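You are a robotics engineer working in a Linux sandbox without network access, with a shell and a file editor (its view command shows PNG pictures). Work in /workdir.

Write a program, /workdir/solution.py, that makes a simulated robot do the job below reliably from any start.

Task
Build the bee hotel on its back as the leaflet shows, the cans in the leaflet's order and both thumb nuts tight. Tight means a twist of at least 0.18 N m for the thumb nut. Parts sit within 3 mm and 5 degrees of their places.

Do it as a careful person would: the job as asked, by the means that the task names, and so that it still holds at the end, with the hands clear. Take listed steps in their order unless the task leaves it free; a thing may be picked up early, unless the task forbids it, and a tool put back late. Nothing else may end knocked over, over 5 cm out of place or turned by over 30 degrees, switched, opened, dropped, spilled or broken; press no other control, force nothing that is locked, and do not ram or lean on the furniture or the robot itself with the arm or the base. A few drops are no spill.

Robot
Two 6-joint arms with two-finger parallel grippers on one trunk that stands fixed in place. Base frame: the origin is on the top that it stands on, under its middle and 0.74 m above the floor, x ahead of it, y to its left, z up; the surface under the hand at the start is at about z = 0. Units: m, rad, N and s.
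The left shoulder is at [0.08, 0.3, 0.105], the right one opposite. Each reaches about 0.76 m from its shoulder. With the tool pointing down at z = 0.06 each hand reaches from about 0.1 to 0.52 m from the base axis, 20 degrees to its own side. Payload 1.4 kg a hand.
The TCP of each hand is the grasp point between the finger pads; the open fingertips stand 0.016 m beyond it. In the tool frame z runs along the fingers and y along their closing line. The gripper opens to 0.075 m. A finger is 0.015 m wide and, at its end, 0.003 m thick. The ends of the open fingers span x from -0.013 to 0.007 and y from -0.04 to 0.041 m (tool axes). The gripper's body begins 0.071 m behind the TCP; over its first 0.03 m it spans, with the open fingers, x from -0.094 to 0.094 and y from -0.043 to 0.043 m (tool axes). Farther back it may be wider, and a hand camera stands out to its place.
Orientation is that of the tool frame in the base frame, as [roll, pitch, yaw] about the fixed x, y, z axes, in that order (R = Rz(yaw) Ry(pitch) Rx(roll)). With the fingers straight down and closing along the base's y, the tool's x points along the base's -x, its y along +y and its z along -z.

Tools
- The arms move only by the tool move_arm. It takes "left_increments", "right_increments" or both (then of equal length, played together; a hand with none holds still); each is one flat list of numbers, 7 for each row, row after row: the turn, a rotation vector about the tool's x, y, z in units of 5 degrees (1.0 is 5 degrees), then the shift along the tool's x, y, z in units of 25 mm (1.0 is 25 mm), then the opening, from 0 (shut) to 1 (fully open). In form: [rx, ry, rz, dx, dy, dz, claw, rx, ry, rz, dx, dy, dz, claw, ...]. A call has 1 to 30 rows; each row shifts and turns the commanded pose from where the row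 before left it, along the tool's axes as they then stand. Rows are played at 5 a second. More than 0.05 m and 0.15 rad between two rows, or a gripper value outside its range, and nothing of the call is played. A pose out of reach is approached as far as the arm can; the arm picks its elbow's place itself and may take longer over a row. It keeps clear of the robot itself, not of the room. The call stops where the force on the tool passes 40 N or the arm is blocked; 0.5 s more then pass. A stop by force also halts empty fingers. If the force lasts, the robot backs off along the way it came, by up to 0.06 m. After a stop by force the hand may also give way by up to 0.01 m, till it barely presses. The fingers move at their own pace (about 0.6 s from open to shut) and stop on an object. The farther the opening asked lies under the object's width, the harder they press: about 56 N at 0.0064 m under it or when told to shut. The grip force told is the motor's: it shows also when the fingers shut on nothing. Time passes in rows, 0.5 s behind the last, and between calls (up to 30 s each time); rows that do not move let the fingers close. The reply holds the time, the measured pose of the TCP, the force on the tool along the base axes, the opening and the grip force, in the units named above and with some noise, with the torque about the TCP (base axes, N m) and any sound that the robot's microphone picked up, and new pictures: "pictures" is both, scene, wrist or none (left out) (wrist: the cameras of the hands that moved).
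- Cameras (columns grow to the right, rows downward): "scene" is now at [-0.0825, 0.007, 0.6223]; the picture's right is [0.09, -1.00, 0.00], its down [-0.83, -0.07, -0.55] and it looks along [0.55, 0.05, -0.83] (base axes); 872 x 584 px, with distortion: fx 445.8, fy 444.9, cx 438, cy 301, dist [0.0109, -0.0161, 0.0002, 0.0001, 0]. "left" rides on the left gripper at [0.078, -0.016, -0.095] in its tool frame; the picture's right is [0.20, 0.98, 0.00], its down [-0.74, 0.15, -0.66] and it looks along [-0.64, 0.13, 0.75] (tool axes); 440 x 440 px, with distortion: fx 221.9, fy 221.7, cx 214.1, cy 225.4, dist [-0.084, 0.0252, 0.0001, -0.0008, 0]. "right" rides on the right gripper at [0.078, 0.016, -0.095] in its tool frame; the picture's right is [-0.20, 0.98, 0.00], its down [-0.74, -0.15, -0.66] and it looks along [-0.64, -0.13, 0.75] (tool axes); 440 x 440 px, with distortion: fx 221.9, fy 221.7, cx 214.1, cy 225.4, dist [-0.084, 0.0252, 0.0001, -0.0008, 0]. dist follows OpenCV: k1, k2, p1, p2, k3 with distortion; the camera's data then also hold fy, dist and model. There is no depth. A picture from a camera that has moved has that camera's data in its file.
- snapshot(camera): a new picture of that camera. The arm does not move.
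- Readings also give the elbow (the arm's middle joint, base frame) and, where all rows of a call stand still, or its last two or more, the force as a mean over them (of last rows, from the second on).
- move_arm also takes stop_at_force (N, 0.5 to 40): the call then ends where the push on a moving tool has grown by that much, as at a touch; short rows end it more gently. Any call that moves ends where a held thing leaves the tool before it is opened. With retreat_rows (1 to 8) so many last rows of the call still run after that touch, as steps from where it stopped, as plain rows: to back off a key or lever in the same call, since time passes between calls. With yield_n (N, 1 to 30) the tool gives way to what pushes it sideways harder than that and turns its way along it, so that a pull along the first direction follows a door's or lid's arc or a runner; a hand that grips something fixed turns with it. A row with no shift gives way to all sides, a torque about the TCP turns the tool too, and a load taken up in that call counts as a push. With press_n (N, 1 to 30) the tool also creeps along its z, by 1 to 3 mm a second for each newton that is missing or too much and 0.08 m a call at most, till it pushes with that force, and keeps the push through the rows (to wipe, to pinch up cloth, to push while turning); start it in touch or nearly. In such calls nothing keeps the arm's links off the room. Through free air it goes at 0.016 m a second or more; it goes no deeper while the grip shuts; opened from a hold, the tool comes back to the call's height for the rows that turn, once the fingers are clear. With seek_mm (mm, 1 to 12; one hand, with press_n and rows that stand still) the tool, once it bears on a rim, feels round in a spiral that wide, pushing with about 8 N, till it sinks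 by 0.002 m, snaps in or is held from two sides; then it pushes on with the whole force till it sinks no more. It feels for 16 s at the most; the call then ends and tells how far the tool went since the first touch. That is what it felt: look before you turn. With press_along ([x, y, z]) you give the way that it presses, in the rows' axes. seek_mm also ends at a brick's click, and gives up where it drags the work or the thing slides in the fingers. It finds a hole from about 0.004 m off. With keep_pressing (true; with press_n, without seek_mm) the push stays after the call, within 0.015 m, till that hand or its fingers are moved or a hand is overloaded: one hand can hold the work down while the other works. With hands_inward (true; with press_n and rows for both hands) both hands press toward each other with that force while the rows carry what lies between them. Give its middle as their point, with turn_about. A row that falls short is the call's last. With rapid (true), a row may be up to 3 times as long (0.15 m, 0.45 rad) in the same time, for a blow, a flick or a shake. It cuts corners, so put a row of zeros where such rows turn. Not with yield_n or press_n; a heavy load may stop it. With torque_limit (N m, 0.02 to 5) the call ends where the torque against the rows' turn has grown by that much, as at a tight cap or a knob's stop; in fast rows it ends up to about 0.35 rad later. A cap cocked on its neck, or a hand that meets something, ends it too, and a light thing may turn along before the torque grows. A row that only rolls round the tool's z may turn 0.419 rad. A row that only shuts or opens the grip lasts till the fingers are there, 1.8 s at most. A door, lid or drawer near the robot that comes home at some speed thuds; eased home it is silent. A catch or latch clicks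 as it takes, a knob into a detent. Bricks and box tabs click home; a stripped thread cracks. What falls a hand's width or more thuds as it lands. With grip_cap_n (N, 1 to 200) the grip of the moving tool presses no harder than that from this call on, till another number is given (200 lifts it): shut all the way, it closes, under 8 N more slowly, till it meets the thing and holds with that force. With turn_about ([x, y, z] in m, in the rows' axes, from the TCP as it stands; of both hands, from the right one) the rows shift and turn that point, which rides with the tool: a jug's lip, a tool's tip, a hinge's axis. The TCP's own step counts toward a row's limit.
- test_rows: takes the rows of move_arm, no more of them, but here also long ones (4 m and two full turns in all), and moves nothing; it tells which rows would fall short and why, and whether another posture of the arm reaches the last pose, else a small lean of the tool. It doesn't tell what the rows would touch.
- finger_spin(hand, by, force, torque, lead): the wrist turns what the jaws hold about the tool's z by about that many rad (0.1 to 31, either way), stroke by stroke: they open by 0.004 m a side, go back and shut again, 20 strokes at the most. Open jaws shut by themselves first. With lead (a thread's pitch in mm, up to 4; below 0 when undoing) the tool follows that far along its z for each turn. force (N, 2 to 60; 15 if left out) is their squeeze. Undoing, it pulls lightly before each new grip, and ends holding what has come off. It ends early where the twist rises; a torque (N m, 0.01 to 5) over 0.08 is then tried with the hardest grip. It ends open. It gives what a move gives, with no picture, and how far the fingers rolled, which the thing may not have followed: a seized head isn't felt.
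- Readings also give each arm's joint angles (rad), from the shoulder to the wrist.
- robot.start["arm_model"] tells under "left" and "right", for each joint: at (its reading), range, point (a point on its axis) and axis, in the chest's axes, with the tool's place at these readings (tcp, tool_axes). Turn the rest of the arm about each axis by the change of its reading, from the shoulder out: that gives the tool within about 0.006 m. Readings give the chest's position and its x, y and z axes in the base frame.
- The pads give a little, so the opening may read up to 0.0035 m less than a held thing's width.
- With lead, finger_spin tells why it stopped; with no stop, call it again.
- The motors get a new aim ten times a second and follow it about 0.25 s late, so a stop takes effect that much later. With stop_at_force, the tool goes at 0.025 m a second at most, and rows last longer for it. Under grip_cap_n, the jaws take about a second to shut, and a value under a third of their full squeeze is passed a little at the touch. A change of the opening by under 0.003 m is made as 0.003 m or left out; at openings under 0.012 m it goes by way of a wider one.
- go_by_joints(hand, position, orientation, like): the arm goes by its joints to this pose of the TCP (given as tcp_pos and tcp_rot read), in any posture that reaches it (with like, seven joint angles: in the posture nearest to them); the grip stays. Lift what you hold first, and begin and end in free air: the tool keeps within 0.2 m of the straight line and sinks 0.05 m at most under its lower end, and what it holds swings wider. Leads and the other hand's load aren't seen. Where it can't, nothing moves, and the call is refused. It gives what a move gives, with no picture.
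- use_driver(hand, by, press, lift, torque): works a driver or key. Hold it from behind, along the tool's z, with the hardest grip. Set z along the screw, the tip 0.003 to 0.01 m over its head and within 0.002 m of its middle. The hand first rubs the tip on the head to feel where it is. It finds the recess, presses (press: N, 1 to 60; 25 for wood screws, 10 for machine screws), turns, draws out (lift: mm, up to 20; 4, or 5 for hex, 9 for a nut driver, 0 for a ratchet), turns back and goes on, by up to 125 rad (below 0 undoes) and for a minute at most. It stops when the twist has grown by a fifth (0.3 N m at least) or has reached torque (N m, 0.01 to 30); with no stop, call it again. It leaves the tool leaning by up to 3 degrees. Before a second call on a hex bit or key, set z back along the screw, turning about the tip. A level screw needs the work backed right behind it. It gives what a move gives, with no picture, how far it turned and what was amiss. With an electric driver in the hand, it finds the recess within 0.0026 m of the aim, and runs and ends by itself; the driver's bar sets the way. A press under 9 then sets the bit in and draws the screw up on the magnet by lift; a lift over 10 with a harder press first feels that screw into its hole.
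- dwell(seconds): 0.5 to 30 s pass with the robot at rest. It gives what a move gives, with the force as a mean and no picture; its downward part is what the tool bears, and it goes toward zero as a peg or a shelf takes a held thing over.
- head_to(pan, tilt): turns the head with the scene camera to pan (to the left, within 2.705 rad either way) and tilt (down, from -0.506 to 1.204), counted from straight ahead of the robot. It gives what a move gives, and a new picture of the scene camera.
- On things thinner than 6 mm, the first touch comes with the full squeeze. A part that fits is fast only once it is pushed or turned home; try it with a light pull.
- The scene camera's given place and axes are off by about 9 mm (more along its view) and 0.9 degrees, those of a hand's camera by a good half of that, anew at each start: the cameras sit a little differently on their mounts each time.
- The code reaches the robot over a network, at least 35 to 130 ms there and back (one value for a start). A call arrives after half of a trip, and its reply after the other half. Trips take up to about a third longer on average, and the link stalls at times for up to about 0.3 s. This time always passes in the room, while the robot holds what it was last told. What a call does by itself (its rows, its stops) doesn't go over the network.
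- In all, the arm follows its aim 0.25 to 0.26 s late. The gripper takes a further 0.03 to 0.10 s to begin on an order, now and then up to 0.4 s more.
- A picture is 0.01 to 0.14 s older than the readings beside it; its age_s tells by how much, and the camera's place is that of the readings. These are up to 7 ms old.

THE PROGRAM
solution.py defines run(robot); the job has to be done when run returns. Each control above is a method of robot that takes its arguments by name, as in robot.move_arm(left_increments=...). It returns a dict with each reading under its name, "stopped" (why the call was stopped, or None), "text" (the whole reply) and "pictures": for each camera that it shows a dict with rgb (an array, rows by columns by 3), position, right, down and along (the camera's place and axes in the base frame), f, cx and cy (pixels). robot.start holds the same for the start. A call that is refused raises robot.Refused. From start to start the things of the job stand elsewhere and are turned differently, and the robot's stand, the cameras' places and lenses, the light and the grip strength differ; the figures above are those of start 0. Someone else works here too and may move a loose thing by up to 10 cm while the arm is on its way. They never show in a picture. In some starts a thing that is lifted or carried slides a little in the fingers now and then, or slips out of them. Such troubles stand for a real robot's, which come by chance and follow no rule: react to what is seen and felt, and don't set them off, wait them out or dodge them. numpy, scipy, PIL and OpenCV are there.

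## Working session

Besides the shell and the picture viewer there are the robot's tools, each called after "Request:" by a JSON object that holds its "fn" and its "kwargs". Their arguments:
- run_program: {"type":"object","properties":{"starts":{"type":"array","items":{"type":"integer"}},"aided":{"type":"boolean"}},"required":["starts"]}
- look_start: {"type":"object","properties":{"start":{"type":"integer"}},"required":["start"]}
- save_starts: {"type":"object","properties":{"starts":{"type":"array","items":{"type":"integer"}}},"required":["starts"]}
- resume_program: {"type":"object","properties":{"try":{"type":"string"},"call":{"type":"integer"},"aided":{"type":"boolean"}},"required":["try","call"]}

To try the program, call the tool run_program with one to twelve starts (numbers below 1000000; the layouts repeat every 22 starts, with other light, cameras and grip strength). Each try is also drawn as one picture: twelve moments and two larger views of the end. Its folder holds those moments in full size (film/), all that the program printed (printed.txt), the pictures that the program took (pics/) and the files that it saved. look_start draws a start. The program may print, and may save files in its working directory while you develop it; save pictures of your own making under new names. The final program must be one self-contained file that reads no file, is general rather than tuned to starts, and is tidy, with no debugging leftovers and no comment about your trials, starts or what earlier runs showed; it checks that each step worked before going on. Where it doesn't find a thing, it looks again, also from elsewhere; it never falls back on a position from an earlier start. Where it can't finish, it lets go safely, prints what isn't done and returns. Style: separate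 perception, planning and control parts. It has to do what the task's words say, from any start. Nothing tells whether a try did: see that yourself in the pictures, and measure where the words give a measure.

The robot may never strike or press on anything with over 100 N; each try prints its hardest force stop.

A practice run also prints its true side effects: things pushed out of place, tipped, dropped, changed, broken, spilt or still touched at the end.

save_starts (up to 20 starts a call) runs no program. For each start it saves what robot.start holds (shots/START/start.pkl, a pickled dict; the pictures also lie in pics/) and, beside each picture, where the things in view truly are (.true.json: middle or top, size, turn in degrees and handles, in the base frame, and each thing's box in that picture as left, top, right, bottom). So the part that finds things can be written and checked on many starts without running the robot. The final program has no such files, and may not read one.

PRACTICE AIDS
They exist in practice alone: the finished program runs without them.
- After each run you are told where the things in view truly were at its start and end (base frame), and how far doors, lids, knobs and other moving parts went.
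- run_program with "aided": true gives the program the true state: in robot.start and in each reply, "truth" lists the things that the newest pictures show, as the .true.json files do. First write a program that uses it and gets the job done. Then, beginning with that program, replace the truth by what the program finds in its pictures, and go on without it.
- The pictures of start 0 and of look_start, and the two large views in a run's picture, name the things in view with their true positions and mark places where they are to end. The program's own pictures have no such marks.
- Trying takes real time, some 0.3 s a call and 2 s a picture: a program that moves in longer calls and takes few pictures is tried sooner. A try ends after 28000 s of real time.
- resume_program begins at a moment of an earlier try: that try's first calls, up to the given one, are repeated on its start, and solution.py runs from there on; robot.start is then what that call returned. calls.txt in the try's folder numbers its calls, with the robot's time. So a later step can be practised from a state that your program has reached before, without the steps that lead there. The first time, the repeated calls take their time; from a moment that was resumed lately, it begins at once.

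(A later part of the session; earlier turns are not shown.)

```bash
cd /workdir && cat src/f_world.py src/g_scene.py
```

```text
# ======================================================================================
# Perception: one Kalman filter holds where every thing, camera and hand truly is
# ======================================================================================

def spread(turns, shifts):
    """The covariance of a twist from its deviations, in degrees and mm."""
    return np.diag(np.r_[np.broadcast_to(turns, 3) * DEG, np.broadcast_to(shifts, 3)] ** 2)


class Belief:
    """The joint covariance of all estimates, each of which owns a slice of it."""

    def __init__(self):
        self.covariance = np.zeros((0, 0))
        self.owners = []

    def enrol(self, owner, covariance):
        span = slice(len(self.covariance), len(self.covariance) + len(covariance))
        self.covariance = np.pad(self.covariance, (0, len(covariance)))
        self.covariance[span, span] = covariance
        self.owners.append(owner)
        return span

    def reset(self, span, covariance):
        self.covariance[span], self.covariance[:, span] = 0, 0
        self.covariance[span, span] = covariance

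    def loosen(self, span, covariance):
        self.covariance[span, span] += covariance

    def fade(self, span, kept, deviations):
        """Keeps only a share of what is known about some estimates."""
        self.covariance[span] *= kept[:, None]
        self.covariance[:, span] *= kept
        self.loosen(span, np.diag((1 - kept ** 2) * deviations ** 2))

    def relative(self, origin, node):
        """The pose of node in origin's axes, and its twist for a change of each estimate."""
        if origin is None:
            return node.placed()
        (start, start_slopes), (end, end_slopes) = origin.placed(), node.placed()
        pose = inverse(start) @ end
        return pose, end_slopes - adjoint(inverse(pose)) @ start_slopes

    def doubt(self, slopes):
        return slopes @ self.covariance @ slopes.T

    def fuse(self, slopes, floor, information, pull):
        """Takes in a measurement of a twist, in information form; floor is its own further scatter."""
        link = self.covariance @ slopes.T
        gain = link @ np.linalg.inv(np.eye(len(floor)) + information @ (slopes @ link + floor))
        change = gain @ pull
        self.covariance -= gain @ information @ link.T
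        self.covariance = (self.covariance + self.covariance.T) / 2
        for owner in self.owners:
            owner.correct(change[owner.span])


class Node:
    """Something with an estimated pose in its parent's axes; no parent means the base frame."""

    def __init__(self, belief, parent, local, covariance):
        self.belief, self.parent, self.local = belief, parent, local
        self.span = belief.enrol(self, covariance)

    def correct(self, twist):
        self.local = twisted(self.local, twist)

    def pose(self):
        return self.parent.pose() @ self.local if self.parent else self.local

    def placed(self):
        """The pose in the base frame, and its twist for a change of each estimate."""
        pose, slopes = self.local, np.zeros((6, len(self.belief.covariance)))
        if self.parent:
            above, slopes = self.parent.placed()
            pose, slopes = above @ pose, adjoint(inverse(pose)) @ slopes
        slopes[:, self.span] += np.eye(6)
        return pose, slopes

    def put(self, parent, local, covariance):
        """Starts the estimate afresh."""
        self.parent, self.local = parent, local
        self.belief.reset(self.span, covariance)

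    def attach(self, parent):
        """Keeps the estimate, but lets it ride with another parent."""
        self.local, slopes = self.belief.relative(parent, self)
        self.parent, covariance = parent, self.belief.covariance
        covariance[self.span] = slopes @ covariance
        covariance[:, self.span] = covariance @ slopes.T


class Tool:
    """Where a hand truly is: its reading, plus the joints' offsets, sag and backlash."""

    MASSES = np.array([1.3, 1.0, 0.45, 0.4, 0.7])                       # kg, from the upper arm to the gripper
    SAG = np.array([0, 0.055, 0.03, 0.26, 0.45, 0]) * DEG               # per N m
    PLAY = np.array([0, 0, 0, 0.16, 0.05, 0]) * DEG                     # towards the load
    BACKLASH = np.array([0.15, 0.055, 0.03, 0.05, 0.12, 0.04]) * DEG    # against the last motion
    DRIFT = np.array([0.06, 0.08, 0.08, 0.12, 0.1, 0.1]) * DEG          # changes slowly with the posture
    SLACK = np.array([0.04, 0.03, 0.03, 0.045, 0.045, 0.04]) * DEG      # new with each move

    def __init__(self, belief, linkage, root):
        self.belief, self.linkage, self.root = belief, linkage, root
        self.values = np.r_[np.zeros(6), self.SAG, self.PLAY, np.zeros(12)]
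        offsets = np.array([0.8, 0.8, 0.8, 1.7, 1.5, 2.5]) * DEG
        self.span = belief.enrol(self, np.diag(np.r_[offsets, self.SAG * 0.4, self.PLAY * 0.6, self.DRIFT, self.SLACK] ** 2))
        self.reading, self.lag, self.opening = linkage.home, np.zeros(6), FULL_OPENING
        self.held, self.known = None, None

    def correct(self, change):
        self.values, self.known = self.values + change, None

    def follow(self, read_pose, opening):
        """Takes in a new reading."""
        reading = self.linkage.solve(read_pose)[0]
        step = reading - self.reading
        kept = np.repeat(np.exp(-np.abs(step).max() / np.array([0.6, 0.004])), 6)
        self.values[-12:] *= kept
        self.belief.fade(slice(self.span.stop - 12, self.span.stop), kept, np.r_[self.DRIFT, self.SLACK])
        self.lag = np.clip(self.lag - step, -self.BACKLASH, self.BACKLASH)
        self.reading, self.opening, self.known = reading, opening, None

    def torques(self, joints, links=1.0):
        """What the weights of the links and of the load do to each joint, in N m."""
        tool, (pivots, axes) = self.linkage.forward(joints), self.linkage.hinges(joints)
        on_tool = np.array([(-30, 0, -90, 1), (0, 0, 25, 1)]) @ np.swapaxes(tool[..., :3, :], -1, -2)
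        centres = np.concatenate([(pivots[..., 1:3, :] + pivots[..., 2:4, :]) / 2, pivots[..., 4:, :], on_tool], -2)
        masses = np.r_[links * self.MASSES, self.load()] * np.triu(np.ones((6, 6)), -1)
        arms = masses @ centres - masses.sum(1)[:, None] * pivots
        return (np.cross(arms, -0.00981 * UP) * axes).sum(-1)

    def load(self):
        return self.held.kind.mass if self.held else 0.0

    def features(self, joints):
        torques = self.torques(joints)
        ones = np.ones_like(torques)
        return np.stack([ones, torques, np.tanh(torques / 0.05), ones, ones], -2)

    def error(self, joints):
        """What the joints truly stand beyond their readings."""
        return (self.features(joints) * self.values.reshape(5, 6)).sum(-2) + self.lag

    def joints(self):
        return self.reading + self.error(self.reading)

    def joints_for(self, poses):
        """The true joints for each true pose of the tool, and how far their readings stay within range."""
        joints, margin = self.linkage.solve(inverse(self.root.pose()) @ poses)
        readings = joints - self.error(joints)
        spare = np.minimum(readings - self.linkage.low, self.linkage.high - readings).min(-1)
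        return joints, np.where(margin > -1, spare, -1)

    def pose_at(self, joints):
        return self.root.pose() @ self.linkage.forward(joints)

    def pose(self):
        return self.placed()[0]

    def placed(self):
        if self.known is None:
            joints = self.joints()
            own = self.linkage.jacobian(joints) @ np.hstack([np.diag(row) for row in self.features(self.reading)])
            self.known = self.linkage.forward(joints), own
        (local, own), (above, slopes) = self.known, self.root.placed()
        slopes = adjoint(inverse(local)) @ slopes
        slopes[:, self.span] += own
        return above @ local, slopes


# ======================================================================================
# Perception: the things on the table, kept up to date from every picture
# ======================================================================================

TABLE_AREA = (-20, 650, -750, 850)
PICTURE_FLOOR = spread(0.06, 0.15)


def read_pose(reply, hand):
    rotation = Rotation.from_euler("xyz", reply[f"{hand}_tcp_rot"]).as_matrix()
    return pose_of(rotation, np.array(reply[f"{hand}_tcp_pos"]) * 1000)


class Thing(Node):
    def __init__(self, belief, kind, parent, local, covariance):
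        super().__init__(belief, parent, local, covariance)
        self.kind, self.fitted = kind, False

    def top(self):
        return apply(self.pose(), self.kind.height * UP)

    def at_pinch(self, covariance):
        """A held thing's covariance, from one that is given at the fingertips in the tool's axes."""
        slopes = adjoint(inverse(self.local) @ pose_of(None, 10 * UP))
        return slopes @ covariance @ slopes.T

    def leeway(self):
        """The covariance of a small, unnoticed move: in the fingers, in its seat or over the table."""
        if isinstance(self.parent, Tool):
            return self.at_pinch(spread((0.3, 3, 0.3), (1.5, 0.3, 2)))
        if self.parent:
            return spread((1.5, 1.5, 0.7 if self.kind.period else 0.01), (1, 1, 2.5))
        return spread((0.01, 0.01, 2 if self.kind.period else 0.01), (4, 4, 0.01))

    def root(self):
        """What stands on the table and carries this thing."""
        return self.parent.root() if isinstance(self.parent, Thing) else self

    def sunk(self):
        """How deep it stands in its holder."""
        return max(0.0, self.parent.top()[2] - self.pose()[2, 3]) if isinstance(self.parent, Thing) else 0.0

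    def rides_on(self, other):
        return self.parent is other or (isinstance(self.parent, Thing) and self.parent.rides_on(other))


@dataclass
class Sighting:
    kind: Kind
    colour: float
    fit: Fit
    pose: np.ndarray    # in the base frame

    @property
    def merit(self):
        """By how much it passes the limits for its kind."""
        colour, edges = self.colour - self.kind.least[0], self.fit.score - self.kind.least[1]
        return min(colour + edges, 0.1 + 2 * min(colour, edges))


class World:
    """All that the robot believes about itself and the things."""

    def __init__(self, start):
        self.belief = belief = Belief()
        trunk = Node(belief, None, pose_of(turn([0, -1.1 * DEG, 0]), -2.7 * UP), spread((0.4, 0.7, 0.01), (0.05, 0.05, 3)))
        self.head = Node(belief, None, View("scene", start["pictures"]["scene"]).read_pose, spread(0.05, 0.3))
        self.head_angles = start["head pan, tilt"]
        self.cameras = {"scene": Node(belief, self.head, np.eye(4), spread(0.7, 7))}
        self.tools, self.links, self.tints, self.things = {}, {}, {}, []
        for hand in HANDS:
            tool = Tool(belief, Linkage(start, hand), Node(belief, trunk, np.eye(4), spread(0.1, 3)))
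            mount = inverse(read_pose(start, hand)) @ View(hand, start["pictures"][hand]).read_pose
            self.tools[hand], self.links[hand] = tool, arm_solids(tool.linkage)
            self.cameras[hand] = Node(belief, tool, mount, spread(0.4, 4.5))

    def take(self, reply):
        """Takes in the readings of a reply, and gives its pictures."""
        for hand, tool in self.tools.items():
            if f"{hand}_tcp_pos" in reply:
                tool.follow(read_pose(reply, hand), reply[f"{hand}_gripper_width"] * 1000)
        views = {camera: View(camera, picture) for camera, picture in (reply.get("pictures") or {}).items()}
        if "scene" in views and np.abs(views["scene"].read_pose - self.head.local)[:3, :3].max() > 0.02:
            self.head.put(None, views["scene"].read_pose, spread(0.08, 0.5))
        return views

    def all_of(self, kind):
        return [thing for thing in self.things if thing.kind is kind]

    def one(self, kind):
        return next(iter(self.all_of(kind)), None)

    def missing(self):
        return [kind for kind in ON_THE_TABLE if len(self.all_of(kind)) < kind.count]

    def blockers(self, camera, without=()):
        """What may hide a thing from a camera: (solid, its pose in the camera's axes, margin)."""
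        to_camera = inverse(self.cameras[camera].pose())
        blockers = [(solid, to_camera, 3) for solid in FIXTURES]
        for hand, tool in self.tools.items():
            gripper, pose = gripper_solids(round(tool.opening)), to_camera @ tool.pose()
            if hand == camera:
                blockers += [(solid, pose, 1.2) for solid in gripper[:-1]]
            else:
                frames = to_camera @ tool.root.pose() @ tool.linkage.frames(tool.joints())
                blockers += [(solid, pose, 8) for solid in gripper]
                blockers += [(solid, frames[link], 8) for link, solid in self.links[hand]]
        for thing in self.things:
            if thing not in without:
                pose = to_camera @ thing.pose()
                blockers += [(solid, pose, -0.2) for solid in thing.kind.shape.solids]
        return blockers

    def fuse(self, origin, node, fit, floor=PICTURE_FLOOR):
        expected, slopes = self.belief.relative(origin, node)
        self.belief.fuse(slopes, floor, fit.information, fit.information @ twist_between(expected, fit.pose) + fit.pull)

    def constrain(self, origin, node, pose, covariance):
        """Takes in what is known without a picture about the pose of node in origin's axes."""
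        information = np.linalg.inv(covariance)
        self.fuse(origin, node, Fit(pose, information, np.zeros(6), 1.0, 0.0, 0), np.zeros((6, 6)))

    def grasp(self, hand, part):
        """The fingers have shut on a part: it rides with the tool now, square between them."""
        tool = self.tools[hand]
        part.attach(tool)
        tool.held = part
        self.belief.loosen(part.span, part.at_pinch(spread((1.2, 1.0, 2.0 if part.kind.period else 0.01), (0.6, 1.5, 0.4))))
        grip = inverse(part.local)
        across = unit(grip[:3, 1] * (1, 1, 0))
        x, y, heading = min(part.kind.holds, key=lambda hold: np.linalg.norm(hold[:2] - grip[:2, 3]))
        if part.kind.period:
            face = np.array([-math.sin(heading), math.cos(heading), 0])
            across = face * np.sign(face @ across)
        squared = turn(np.cross(grip[:3, 1], across)) @ grip[:3, :3]
        grip = pose_of(squared, grip[:3, 3] - across * (across @ (grip[:3, 3] - (x, y, 0))))
        slopes = adjoint(inverse(grip))
        information = slopes.T @ np.diag(1 / np.array([0.5 * DEG, 1e3, 0.3 * DEG if part.kind.period else 1e3, 1e3, 0.5, 1e3]) ** 2) @ slopes
        self.fuse(tool, part, Fit(inverse(grip), information, np.zeros(6), 1.0, 0.0, 0))

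    def release(self, hand, owner):
        tool = self.tools[hand]
        part, tool.held = tool.held, None
        part.attach(owner)
        self.belief.loosen(part.span, spread((0.7, 0.7, 0.5 if part.kind.period else 0.01), (0.8, 0.8, 1.5)))

    def settle(self, part, local=None):
        """A part stands flat in its seat, or else on the table."""
        if local is None:
            local = level_pose(*part.local[:2, 3], 0, yaw_of(part.local))
            self.constrain(None, part, local, spread((0.05, 0.05, 100), (100, 100, 0.15)))
        else:
            self.constrain(part.parent, part, local, spread((0.3, 0.3, 0.6 if part.kind.period else 100), (1.0, 1.0, 0.3)))

    def touch(self, part, owner, point, height):
        """A point of a held part has met something at this height in its owner's axes."""
        self.belief.loosen(part.span, 0.5 * part.leeway())
        pose, slopes = self.belief.relative(owner, part)
        slope = np.r_[np.cross(point, pose[2, :3]), pose[2, :3]] / 0.7
        miss = (height - apply(pose, point)[2]) / 0.7
        self.belief.fuse(slopes, np.zeros((6, 6)), np.outer(slope, slope), slope * miss)

    def see_fingers(self, view):
        """Learns from its fingers where a hand's camera sits."""
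        camera, tool = self.cameras[view.camera], self.tools[view.camera]
        expected, slopes = self.belief.relative(camera, tool)
        floor = spread(0.15, 0.8)
        fit = best_fit(view, finger_shape(view.camera, tool.opening), expected, self.belief.doubt(slopes) + floor, [])
        note("fingers", view, fit)  #dev
        if fit and fit.score > 0.6 and fit.surprise < 30:
            self.fuse(camera, tool, fit, floor)

    def see(self, view, thing, leeways=(1,)):
        """Fits a thing near where it is believed, with more and more leeway if need be. None if it is out of sight."""
        camera, shape = self.cameras[view.camera], thing.kind.shape
        expected, slopes = self.belief.relative(camera, thing)
        prior, blockers = self.belief.doubt(slopes) + PICTURE_FLOOR, self.blockers(view.camera, [thing])
        fit, granted = best_fit(view, shape, expected, prior, blockers), 0
        if fit is None:
            return None
        note(thing, view, fit, expected)  #dev
        least = min(0.85 * thing.kind.least[1], 0.47)
        for leeway in leeways:
            if fit.count >= 30 and (fit.score < 0.62 or fit.surprise > 20):
                looser = best_fit(view, shape, expected, prior + leeway ** 2 * thing.leeway(), blockers, 30)
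                note(thing, view, looser, expected, "loose", leeway)  #dev
                gain = -0.01 if fit.surprise > 25 else 0.1 + 0.02 * leeway
                if looser and looser.score > max(least + 0.08, fit.score + gain):
                    fit, granted = looser, leeway
        if fit.score < least or fit.surprise > 40:
            return False if fit.count >= 30 else None
        self.belief.loosen(thing.span, granted ** 2 * thing.leeway())
        self.fuse(camera, thing, fit)
        return True

    def see_all(self, view, without=()):
        """Refines every thing on the table that shows well; gives those that should show and do not."""
        eye = self.cameras[view.camera].pose()[:3, 3]
        near = [thing for thing in self.things if thing.parent is None and thing not in without
                and (view.camera == "scene" or np.linalg.norm(thing.top() - eye) < 420)]
        return [thing for thing in sorted(near, key=lambda thing: ON_THE_TABLE.index(thing.kind)
                                          if thing.kind in ON_THE_TABLE else 99)
                if self.see(view, thing) is False]

    def whole_shape(self, kind, thing=None):
        """The shape with what stands in it: now, or at first if the thing is yet to be found."""
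        if thing:
            riders = [(other.kind.shape, inverse(thing.pose()) @ other.pose()) for other in self.things if other.rides_on(thing)]
        else:
            riders = [(part.shape, pose_of(None, place)) for part, place in kind.contents]
        return kind.shape.with_contents(riders) if riders else kind.shape

    def sightings(self, view, kind, thing=None, area=TABLE_AREA):
        """Where a kind of thing seems to stand in a view, best first, leaving out places that are taken."""
        own = [other for other in self.things if thing and (other is thing or other.rides_on(thing))]
        blockers, shape = self.blockers(view.camera, own), self.whole_shape(kind, thing)
        camera, slopes = self.cameras[view.camera].placed()
        search, found = Search(view, camera, blockers), []
        if view.table_tint is None:
            tint = search.table_tint()
            view.table_tint = self.tints[view.camera] = self.tints.get(view.camera) if tint is None else np.float32(tint)
        if view.table_tint is None:
            return found
        yaws = (-0.6, 0.6) if kind is LEAFLET else (0, kind.period)
        lateral = spread((0.3, 1, 3), (10, 10, 2)) if kind is LEAFLET else spread((0.3, 0.3, 3 if kind.period else 0.01), (4, 4, 0.5))
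        for colour, pose in search.candidates(shape, np.eye(4), yaws, area, kind.count + 3):
            if colour > 0.7 * kind.least[0] and self.is_free(shape, pose, own):
                expected = inverse(camera) @ pose
                prior = lateral + self.belief.doubt(adjoint(inverse(expected)) @ slopes) * np.outer(*[[1, 1, 0, 0, 0, 1]] * 2)
                fit = best_fit(view, shape, expected, prior, blockers)
                if fit:
                    found.append(Sighting(kind, colour, fit, camera @ fit.pose))
        note("sightings", view, kind, found)  #dev
        return sorted(found, key=lambda sighting: -sighting.merit)

    def is_free(self, shape, pose, without=()):
        """Whether a shape at this pose keeps out of the other things."""
        cores = apply(pose, [solid.centre for solid in shape.solids]) * (1, 1, 0) + 5 * UP
        others = [(solid, np.eye(4)) for solid in FIXTURES[:2]]
        others += [(solid, thing.pose()) for thing in self.things if thing not in without and thing.kind is not LEAFLET
                   for solid in thing.kind.shape.solids]
        return all(solid.distance(apply(inverse(place), cores)).min() > 6 for solid, place in others)

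    def adopt(self, view, sighting, thing=None):
        """Enters a sighting as a new thing, or as the new place of a known one."""
        kind, pose = sighting.kind, level_pose(*sighting.pose[:2, 3], 0, yaw_of(sighting.pose))
        doubt = spread((0.05, 0.05, 10 if kind.period else 0.01), (30, 30, 0.15))
        if kind is LEAFLET:
            doubt += spread((0, 1, 0), (0, 0, 2))
        if thing:
            thing.put(None, pose, doubt)
        else:
            thing = Thing(self.belief, kind, None, pose, doubt)
            self.things += [thing] + [Thing(self.belief, part, thing, pose_of(None, place), spread(0.4, 0.4))
                                      for part, place in kind.contents]
        note("adopt", view, thing, sighting)  #dev
        self.fuse(self.cameras[view.camera], thing, sighting.fit, spread(0.5, 1.5))
        return thing

    def discover(self, view, least_merit):
        """Adds the missing things that a view shows well enough."""
        for kind in self.missing():
            for sighting in self.sightings(view, kind):
                if (sighting.merit > least_merit and len(self.all_of(kind)) < kind.count
                        and self.is_free(kind.shape, sighting.pose)):
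                    self.adopt(view, sighting)

    def find_again(self, view, thing, reach):
        """Searches round the place where a thing has last been."""
        x, y = thing.pose()[:2, 3]
        found = self.sightings(view, thing.kind, thing, (x - reach, x + reach, y - reach, y + reach))
        if found and found[0].merit > 0:
            self.adopt(view, found[0], thing)
        return bool(found and found[0].merit > 0)

    def can_order(self, view):
        """The cans' colours from left to right as the leaflet draws them, if this view shows that."""
        search = Search(view, self.cameras[view.camera].pose(), self.blockers(view.camera, [self.one(LEAFLET)]))
        for area in ((75, 138, 18, 52), (130, 185, 106, 142)):
            places = grid(*area, 1.0).reshape(-1, 2)
            pixels, visible = search.visible(apply(self.one(LEAFLET).pose(), on_leaflet(places)))
            red, green, blue = np.log(sample(view.image, pixels) + 6).T
            marks = {"red": red - np.maximum(green, blue), "yellow": np.minimum(red, green) - blue, "blue": blue - red}
            if visible.all():
                middles = {}
                for colour, mark in marks.items():
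                    best = np.argsort(-mark)[:25]
                    middles[colour] = np.median(places[best, 0])
                order = sorted(middles, key=lambda colour: -middles[colour])
                gaps = -np.diff([middles[colour] for colour in order])
                note("order", view, middles)  #dev
                if gaps.min() > 8 and gaps.max() < 22:
                    return order
        return None
```

```bash
cd /workdir && cat src/h_plan.py src/i_control.py
```

```text
# ======================================================================================
# Planning: room round the things, grips and routes
# ======================================================================================

class Stuck(Exception):
    """The job cannot go on."""


class Setback(Exception):
    """A step has failed, and has to be planned afresh."""


def skin(solids, pitch):
    """Points about a pitch apart all over the faces of some solids."""
    points = [solid.corners for solid in solids]
    for solid in solids:
        for triangle in solid.corners[ConvexHull(solid.corners).simplices]:
            count = math.ceil(1.5 * np.ptp(triangle, axis=0).max() / pitch) + 1
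            shares = np.array([(i, j, count - i - j) for i in range(count + 1) for j in range(count + 1 - i)])
            points.append(shares @ triangle / count)
    points = np.vstack(points)
    first = np.unique(np.round(points / pitch), axis=0, return_index=True)[1]
    return points[np.union1d(first, np.arange(sum(len(solid.corners) for solid in solids)))]


@functools.lru_cache(maxsize=None)
def gripper_skin(opening):
    """Points on the fingertips, and on the rest of the hand that faces the work."""
    solids = gripper_solids(opening)
    body = np.vstack([skin(solids[2:4], 13), skin(solids[4:], 18)])
    return skin(solids[:2], 6), body[body[:, 2] > -125]


@functools.lru_cache(maxsize=None)
def thing_skin(kind):
    points = skin(kind.shape.solids, float(np.clip(np.ptp(kind.shape.corners(), axis=0).max() / 12, 6, 9)))
    return points[points[:, 2] < 0.3 * kind.height + 6]


class Room:
    """The heights of all that stands on the table, each grown sideways by several margins."""

    MARGINS = np.array([0, 1, 2, 3, 5, 8, 12, 18])
    CORNER, SIZE = np.array([-150, -800]), np.array([900, 1600])

    def __init__(self, world, without=()):
        heights = np.zeros(self.SIZE, np.uint8)
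        placed = [(solid, np.eye(4)) for solid in FIXTURES]
        placed += [(solid, thing.pose()) for thing in world.things
                   if thing not in without and not isinstance(thing.parent, Tool) for solid in thing.kind.shape.solids]
        for solid, pose in placed:
            self.raise_to(heights, solid, pose)
        layers = [heights]
        for step in np.diff(self.MARGINS):
            layers.append(cv2.dilate(layers[-1], cv2.getStructuringElement(cv2.MORPH_ELLIPSE, (2 * step + 1,) * 2)))
        self.layers = np.stack(layers, -1).reshape(-1, len(layers))

    def raise_to(self, heights, solid, pose):
        corners = apply(pose, solid.corners)
        cells = np.clip(np.round(corners[:, :2] - self.CORNER), 0, self.SIZE - 1).astype(np.int32)
        low, high = cells.min(0), cells.max(0) + 1
        mask = np.zeros(high - low, np.uint8)
        cv2.fillConvexPoly(mask, cv2.convexHull(np.ascontiguousarray((cells - low)[:, ::-1])), 1)
        x, y = np.ogrid[low[0]:high[0], low[1]:high[1]]
        top = np.full(mask.shape, min(corners[:, 2].max(), 255))
        for a, b, c, d in solid.planes @ inverse(pose):
            if c > 0.3:
                top = np.minimum(top, -(a * (x + self.CORNER[0]) + b * (y + self.CORNER[1]) + d) / c)
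        window = heights[low[0]:high[0], low[1]:high[1]]
        np.maximum(window, (np.maximum(top, 0) + 0.5).astype(np.uint8) * mask, out=window)

    def around(self, poses, points, upward=1.0):
        """For each pose, the margin that its points keep; upward scales the margin from below. -1 if they touch."""
        points = (points @ np.swapaxes(poses[..., :3, :3], -1, -2) + poses[..., None, :3, 3]).astype(np.float32)
        cells = np.clip(points[..., :2] - (self.CORNER - 0.5), 0, self.SIZE - 1).astype(np.int32)
        heights = self.layers[cells[..., 0] * self.SIZE[1] + cells[..., 1]]
        kept = ((points[..., 2:] - heights).min(-2) >= upward * self.MARGINS).sum(-1)
        return np.r_[-1, self.MARGINS][kept]

    def headroom(self, kind, pose, margin):
        """How far a part has to rise from a pose until it has this margin all round."""
        rises = np.arange(0, 130, 2.0)
        poses = np.array([shifted(pose, (rise + 1) * UP) for rise in rises])
        return rises[np.argmax(self.around(poses, thing_skin(kind), 0.0) >= margin)]

    def for_hand(self, poses, opening, upward=1.0):
        tips, body = gripper_skin(round(opening))
        return self.around(poses, tips, upward), self.around(poses, body)


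def hand_pose(place, heading, pitch):
    """The fingers point down, leaning by pitch towards the heading, which the camera faces too."""
    return pose_of(turn([0, 0, heading]) @ turn([0, -pitch, 0]) @ np.diag([-1.0, 1, -1]), place)


def grip_on(kind, hold, pitch):
    """The tool in a thing's axes, with the fingertips as deep as its kind takes."""
    x, y, heading = hold
    pinch = 5.0 if kind.depth < 13 else 7.0
    height = kind.height - kind.depth + pinch * math.cos(pitch) + 7.5 * abs(math.sin(pitch))
    return hand_pose((x, y, height), heading, pitch) @ pose_of(None, (pinch - FINGERTIP) * UP)


def approach_opening(kind):
    return min(FULL_OPENING, kind.width + 12)


def release_opening(kind):
    return kind.width + 5.5


@dataclass(eq=False)
class Seat:
    """Where a part belongs, and how far it goes down from the rim to get there. No owner means the table."""
    owner: Thing
    local: np.ndarray
    depth: float = 0.0
    part: Thing = None

    def pose(self):
        return self.owner.pose() @ self.local if self.owner else self.local


@dataclass
class Move:
    hand: str
    grip: np.ndarray    # the tool in the part's axes
    cost: float
    part: Thing = None
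    seat: Seat = None


class Planner:
    PITCHES = np.array([-24, -12, 0, 6, 12, 18, 24, 30, 35]) * DEG
    SPARE = 0.025       # the least distance of a joint from its limits
    FAIR = 6.0          # a move that costs more is worth a change of grip

    def __init__(self, world):
        self.world = world

    def costs(self, room, hand, poses, opening, rise):
        """What it costs to work with the tool at each pose and to leave it straight up; infinite where it cannot."""
        tool, costs = self.world.tools[hand], np.full(poses.shape[:-2], np.inf)
        joints, spare = tool.joints_for(np.stack([poses, level_pose(0, 0, rise) @ poses]))
        joints, spare = joints[0], spare.min(0)
        reached = spare > self.SPARE
        if reached.any():
            tips, body = room.for_hand(poses[reached], opening, 0.0)
            crowding = np.interp(tips, (0, 1, 3, 5), (12, 5, 1, 0)) + np.interp(body, (3, 8, 12, 18), (8, 2, 0.5, 0))
            costs[reached] = np.where((tips < 0) | (body < 3), np.inf, crowding) + np.interp(
                spare[reached], (self.SPARE, 0.06, 0.12), (3, 0.7, 0)) + 0.15 * joints[reached, 5] ** 2
        return costs

    def grips(self, kind):
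        """All grips, by hold and pitch, and then by the turns that leave the part the same."""
        grips = np.array([grip_on(kind, hold, pitch) for hold in kind.holds for pitch in self.PITCHES])
        return kind.turns() @ grips[:, None]

    def pick_costs(self, room, kind, pose, sunk=0.0):
        """For each hand, the cost of each grip."""
        return {hand: self.costs(room, hand, pose @ self.grips(kind), approach_opening(kind), max(sunk + 8, 22))
                for hand in HANDS}

    def place_costs(self, room, kind, seat):
        rise = room.headroom(kind, seat.pose(), 4) + 6
        poses = shifted(seat.pose(), 1.5 * UP) @ self.grips(kind)
        return {hand: self.costs(room, hand, poses, release_opening(kind), rise) for hand in HANDS}

    def best_move(self, kind, picks, places):
        """The hand and the grip that suit both ends of a move best."""
        leaning = np.tile((self.PITCHES / (20 * DEG)) ** 2, len(kind.holds))
        totals = np.array([picks[hand] + (places[hand].min(1) + leaning)[:, None] for hand in HANDS])
        hand, *grip = np.unravel_index(totals.argmin(), totals.shape)
        return Move(HANDS[hand], self.grips(kind)[tuple(grip)], totals.min())

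    def table_seats(self, room, kind):
        """Free places between the arms, where a part can change hands."""
        yaws = np.arange(0, kind.period - 0.1, 30 * DEG) if kind.period else [0.0]
        poses = level_poses([(*place, yaw) for place in grid(110, 410, -220, 260, 20).reshape(-1, 2) for yaw in yaws])
        kept = room.around(level_pose(0, 0, 1) @ poses, thing_skin(kind), 0.0)
        free = np.random.default_rng(0).permutation(np.flatnonzero(kept >= 18))
        return [Seat(None, poses[index]) for index in free[:120]]

    def onward(self, room, kind, stop, places):
        """The cost of taking a part from a stop on the table to its seat."""
        return self.best_move(kind, self.pick_costs(room, kind, stop.pose()), places).cost

    def next_move(self, parts, seats):
        """Shares the parts out among the seats, and gives the next move: straight there, or by way of the table."""
        kind, room = parts[0].kind, Room(self.world)
        picks = [self.pick_costs(room, kind, part.pose(), part.sunk()) for part in parts]
        places = [self.place_costs(room, kind, seat) for seat in seats]
        moves = [[self.best_move(kind, pick, place) for place in places] for pick in picks]
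        costs = np.array([[min(move.cost, 30) for move in row] for row in moves])
        pairs = sorted(zip(*linear_sum_assignment(costs ** 2)), key=lambda pair: (costs[pair] > self.FAIR, -costs[pair]))
        for i, j in pairs:
            best = replace(moves[i][j], part=parts[i], seat=seats[j])
            if best.cost > self.FAIR:
                for stop in self.table_seats(Room(self.world, [parts[i]]), kind):
                    first = self.best_move(kind, picks[i], self.pick_costs(room, kind, stop.pose()))
                    if first.cost + 3 < best.cost:
                        cost = first.cost + 3 + self.onward(room, kind, stop, places[j])
                        best = replace(first, cost=cost, part=parts[i], seat=stop) if cost < best.cost else best
            if best.cost < np.inf:
                return best
        raise Setback(f"no hand can bring the {kind.name} to its place")

    def stop_for(self, hand, seat):
        """A place on the table for the held part, from which it can go on to its seat."""
        room, kind = Room(self.world), self.world.tools[hand].held.kind
        places, stops = self.place_costs(room, kind, seat), self.table_seats(room, kind)
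        costs = [self.turn_at(room, hand, stop)[1] + min(self.onward(room, kind, stop, places), 50) for stop in stops]
        if min(costs, default=np.inf) == np.inf:
            raise Stuck(f"there is no place to put the {kind.name} down")
        return stops[np.argmin(costs)]

    def turn_at(self, room, hand, seat):
        """The turn of the held part in its seat that suits the hand best."""
        part = self.world.tools[hand].held
        turns = part.kind.turns()
        poses = shifted(seat.pose(), 4 * UP) @ turns @ inverse(part.local)
        costs = self.costs(room, hand, poses, release_opening(part.kind) - 2, room.headroom(part.kind, seat.pose(), 4) + 1)
        return turns[costs.argmin()], costs.min()

    def reachable(self, hand, pose, pivot):
        """Joints for a pose, leaned outwards about a point of the tool as little as the arm needs; None if that fails."""
        tool, point = self.world.tools[hand], apply(pose, pivot)
        axis = np.cross(unit((pose[:3, 3] - tool.linkage.base) * (1, 1, 0)), UP)
        leaned = np.tile(pose, (31, 1, 1))
        leaned[:, :3, :3] = Rotation.from_rotvec(np.outer(np.arange(31) * 1.5 * DEG, axis)).as_matrix() @ pose[:3, :3]
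        leaned[:, :3, 3] = point - leaned[:, :3, :3] @ pivot
        joints, spare = tool.joints_for(leaned)
        return joints[np.argmax(spare > 0.02)] if (spare > 0.02).any() else None

    def lowest_point(self, hand):
        """The middle of the held part's foot, or of the fingertips, in the tool's axes."""
        part = self.world.tools[hand].held
        return part.local[:3, 3] if part else FINGERTIP * UP

    def leg_cost(self, room, hand, start, end):
        """The length of a straight move of the joints, plus a toll wherever it comes close to something."""
        tool = self.world.tools[hand]
        length = np.abs((end - start) * (420, 350, 300, 200, 150, 90)).max()
        poses = tool.pose_at(np.linspace(start, end, 2 + int(length / 6)))
        tips, body = room.for_hand(poses, tool.opening)
        kept = np.minimum(tips, body)
        if tool.held:
            kept = np.minimum(kept, room.around(poses @ tool.held.local, thing_skin(tool.held.kind)))
        return length + np.interp(kept, (-1, 0, 3, 8, 12, 18), (3000, 500, 120, 30, 8, 0)).sum()

    def route(self, room, hand, goal):
        """Joint postures that lead from where the arm is to the goal, round and over the things."""
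        tool, pivot = self.world.tools[hand], self.lowest_point(hand)

        def detours(joints):
            pose = tool.pose_at(joints)
            inward = unit((tool.linkage.base - pose[:3, 3]) * (1, 1, 0))
            room_inward = max(0.0, np.linalg.norm((tool.linkage.base - pose[:3, 3])[:2]) - 230)
            moves = [(up, min(back, room_inward)) for up, back in ((25, 0), (50, 0), (80, 0), (115, 0), (50, 50), (90, 70), (130, 140))]
            vias = [self.reachable(hand, shifted(pose, up * UP + back * inward), pivot) for up, back in moves]
            return [(0.0, joints)] + [(self.leg_cost(room, hand, joints, via), via) for via in vias if via is not None]

        start, best, least = tool.joints(), None, np.inf
        if self.leg_cost(room, hand, start, goal) < 60:
            return [goal]
        pairs = sorted(itertools.product(detours(start), detours(goal)), key=lambda pair: pair[0][0] + pair[1][0])
        for (first_cost, first), (last_cost, last) in pairs:
            if first_cost + last_cost + 300 * abs(first[0] - last[0]) < least:
                cost = first_cost + last_cost + self.leg_cost(room, hand, first, last)
                if cost < least:
                    best, least = [first, last, goal], cost
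        note("route", hand, least)  #dev
        return best

    def parked(self, hand):
        """A posture that is out of the other arm's way and out of the scene camera's view."""
        tool, side = self.world.tools[hand], 1 if hand == "left" else -1
        heading = side * 65 * DEG
        place = tool.linkage.base + (230 * math.cos(heading), 230 * math.sin(heading), 175)
        return self.reachable(hand, hand_pose(place, heading, 0), np.zeros(3))

    def viewpoint(self, room, hand, point, roll=0.0, distance=130.0):
        """Joints from which the hand's camera sees a point beyond the fingertips, with the wrist rolled; None if none."""
        tool = self.world.tools[hand]
        heading = math.atan2(*(point - tool.linkage.base)[1::-1])
        options = list(itertools.product((0, 12, 24, 36), (-60, -25, 10, -110), (1.0, 1.3, 0.8), (0, -0.4, 0.4)))
        poses = np.array([pose_of(turn([0, 0, heading]) @ turn([0, -lean * DEG, 0]), point)
                          @ hand_pose((0, 0, 0), roll + extra, 0) @ pose_of(None, (-ahead, 0, -distance * scale))
                          for lean, ahead, scale, extra in options])
        joints, spare = tool.joints_for(poses)
        good = (spare > 0.04) & (np.minimum(*room.for_hand(level_pose(0, 0, -15) @ poses, tool.opening)) >= 18)
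        return joints[good.argmax()] if good.any() else None


# ======================================================================================
# Control: moving the soft arms to where they are truly wanted
# ======================================================================================

class Link:
    """Passes calls to the robot, and their replies to the world."""

    def __init__(self, robot, world):
        self.robot, self.world = robot, world

    def call(self, name, **arguments):
        reply = getattr(self.robot, name)(**arguments)
        note("call", name, arguments, reply)  #dev
        return reply, self.world.take(reply)

    def picture(self, camera):
        return self.call("snapshot", camera=camera)[1][camera]

    def turn_head(self, pan, tilt):
        self.call("head_to", pan=pan, tilt=tilt)
        return self.picture("scene")


class Arm:
    """One arm. Its joints stick within a band round their command, so each command leads by that band."""

    FRICTION = np.array([0.31, 0.32, 0.66, 0.38, 0.44, 0.31]) * DEG
    RUBBING = np.array([0, 0.06, 0, 0, 0, 0]) * DEG                 # more friction per N m
    GIVE = np.array([0.2, 0.17, 0.23, 0.21, 0.24, 0.13]) * DEG      # steps this small need only part of the lead
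    DROOP = np.array([0, 0.07, 0.14, 0.04, 0, 0]) * DEG
    SOFTNESS = np.array([0, 0.5, 0.5, 2, 2, 0]) * DEG               # per N m of a load

    def __init__(self, link, hand, start):
        self.link, self.hand, self.tool = link, hand, link.world.tools[hand]
        self.command, self.opening = read_pose(start, hand), FULL_OPENING
        self.bias, self.touching = np.zeros(6), False

    def commands_for(self, path):
        """The joint commands that bring the arm through true joint postures, and the readings to expect."""
        tool, readings = self.tool, path - self.tool.error(path)
        steps, lag = np.diff(np.vstack([tool.reading, readings]), axis=0), tool.lag
        for reading, step in zip(readings, steps):
            lag = np.clip(lag - 2 * step, -tool.BACKLASH, tool.BACKLASH)
            reading += tool.lag - lag
        steps = np.diff(np.vstack([tool.reading, readings]), axis=0)
        lead = (self.FRICTION + self.RUBBING * np.abs(tool.torques(path))) * np.tanh(steps / self.GIVE)
        commands = readings + lead + self.bias - self.DROOP - self.SOFTNESS * tool.torques(path, 0.0)
        return np.clip(commands, tool.linkage.low + 0.003, tool.linkage.high - 0.003), readings

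    def learn(self, wanted):
        """Shifts later commands by some of what the last one fell short."""
        short = wanted - self.tool.reading
        gain = np.interp(np.abs(short), (0.3 * DEG, 0.8 * DEG), (0.08, 0.5))
        self.bias = np.clip(0.95 * self.bias + gain * short, -0.7 * DEG, 0.7 * DEG)

    def send(self, poses, openings=None, **options):
        """Plays rows through commanded poses of the tool; gives the last reply."""
        rows = []
        for pose, opening in zip(poses, [self.opening] * len(poses) if openings is None else openings):
            parts = math.ceil(max(1e-9, *np.linalg.norm(twist_between(self.command, pose).reshape(2, 3), axis=1) / (0.14, 45)))
            for left in range(parts, 0, -1):
                step = twist_between(self.command, pose) / left
                rows.append([*(step[:3] / (5 * DEG)), *(step[3:] / 25), opening / FULL_OPENING])
                self.command, self.opening = twisted(self.command, step), opening
        for first in range(0, len(rows), 30):
            flat = [float(value) for row in rows[first:first + 30] for value in row]
            reply = self.link.call("move_arm", **{f"{self.hand}_increments": flat}, **options)[0]
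            if reply["stopped"] or any("out of reach" in key for key in reply):
                self.command = read_pose(reply, self.hand)
                break
        return reply

    def follow(self, path, opening=None, **options):
        """Goes through true joint postures, one a row."""
        commands, readings = self.commands_for(np.array(path))
        start = self.tool.reading  #dev
        reply = self.send(self.tool.linkage.forward(commands), None if opening is None else [opening] * len(path), **options)
        note("follow", self, readings[-1] - start, readings[-1] - self.tool.reading)  #dev
        return reply

    def travel(self, postures, opening=None):
        """Moves the joints from posture to posture, easing in and out of each."""
        path, here = [], self.tool.joints()
        for posture in postures:
            length = np.abs((posture - here) * (420, 350, 300, 220, 220, 200)).max()
            if length > 0.01:
                shares = np.linspace(0, 1, 2 + int(length / 32 + math.sqrt(length / 30)))[1:]
                path += [here + (posture - here) * (0.5 * share + 0.5 * share ** 2 * (3 - 2 * share)) for share in shares]
            here = posture
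        return self.follow(path or [here], opening)

    def line(self, goal, step=8.0, **options):
        """Moves the tool along a straight line to a true pose."""
        here = self.tool.pose()
        twist = twist_between(here, goal)
        count = math.ceil(max(np.linalg.norm(twist[3:]) / step, np.linalg.norm(twist[:3]) / 0.08, 1e-9))
        poses = np.array([twisted(here, twist * (index + 1) / count) for index in range(count)])
        return self.follow(self.tool.joints_for(poses)[0], **options)

    def nudge(self, goal, free=True):
        """A short step to a true pose. It goes by the joints, which is the most exact way."""
        (command,), (reading,) = self.commands_for(self.tool.joints_for(goal[None])[0])
        pose = self.tool.linkage.forward(command)
        start = self.tool.reading  #dev
        try:
            reply = self.link.call("go_by_joints", hand=self.hand, position=(pose[:3, 3] / 1000).tolist(),
                                   orientation=Rotation.from_matrix(pose[:3, :3]).as_euler("xyz").tolist(),
                                   like=np.insert(command, 2, 0).tolist())[0]
            self.command = read_pose(reply, self.hand) if reply["stopped"] else pose
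        except self.link.robot.Refused as refusal:
            note("refused", str(refusal))  #dev
            reply = self.send([pose])
        short = self.tool.pose()[2, 3] - goal[2, 3]
        self.touching = reply[f"{self.hand}_contact_force"][2] + 9.81 * self.tool.load() > 4 and short > 0.8
        if free and not self.touching and not reply["stopped"]:
            self.learn(reading)
        note("follow", self, reading - start, reading - self.tool.reading)  #dev
        return reply

    def miss(self, goal, points):
        """How far the worst of some points of the tool lies sideways from where it should be, and how far above."""
        offsets = apply(self.tool.pose(), points) - apply(goal, points)
        return np.linalg.norm(offsets[:, :2], axis=1).max(), offsets[:, 2].mean()

    def settle(self, goal, points, tolerance, tries=4):
        """Nudges until the points lie within tolerance sideways or the tool touches; gives whether that came about."""
        for _ in range(tries):
            self.nudge(goal)
            sideways, upward = self.miss(goal, points)
            note("settle", self, sideways, upward)  #dev
            if self.touching or (sideways < tolerance and abs(upward) < 1.2 + tolerance):
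                return True
        return False

    def set_fingers(self, opening, **options):
        return self.send([self.command] * 2, [opening] * 2, **options)
```

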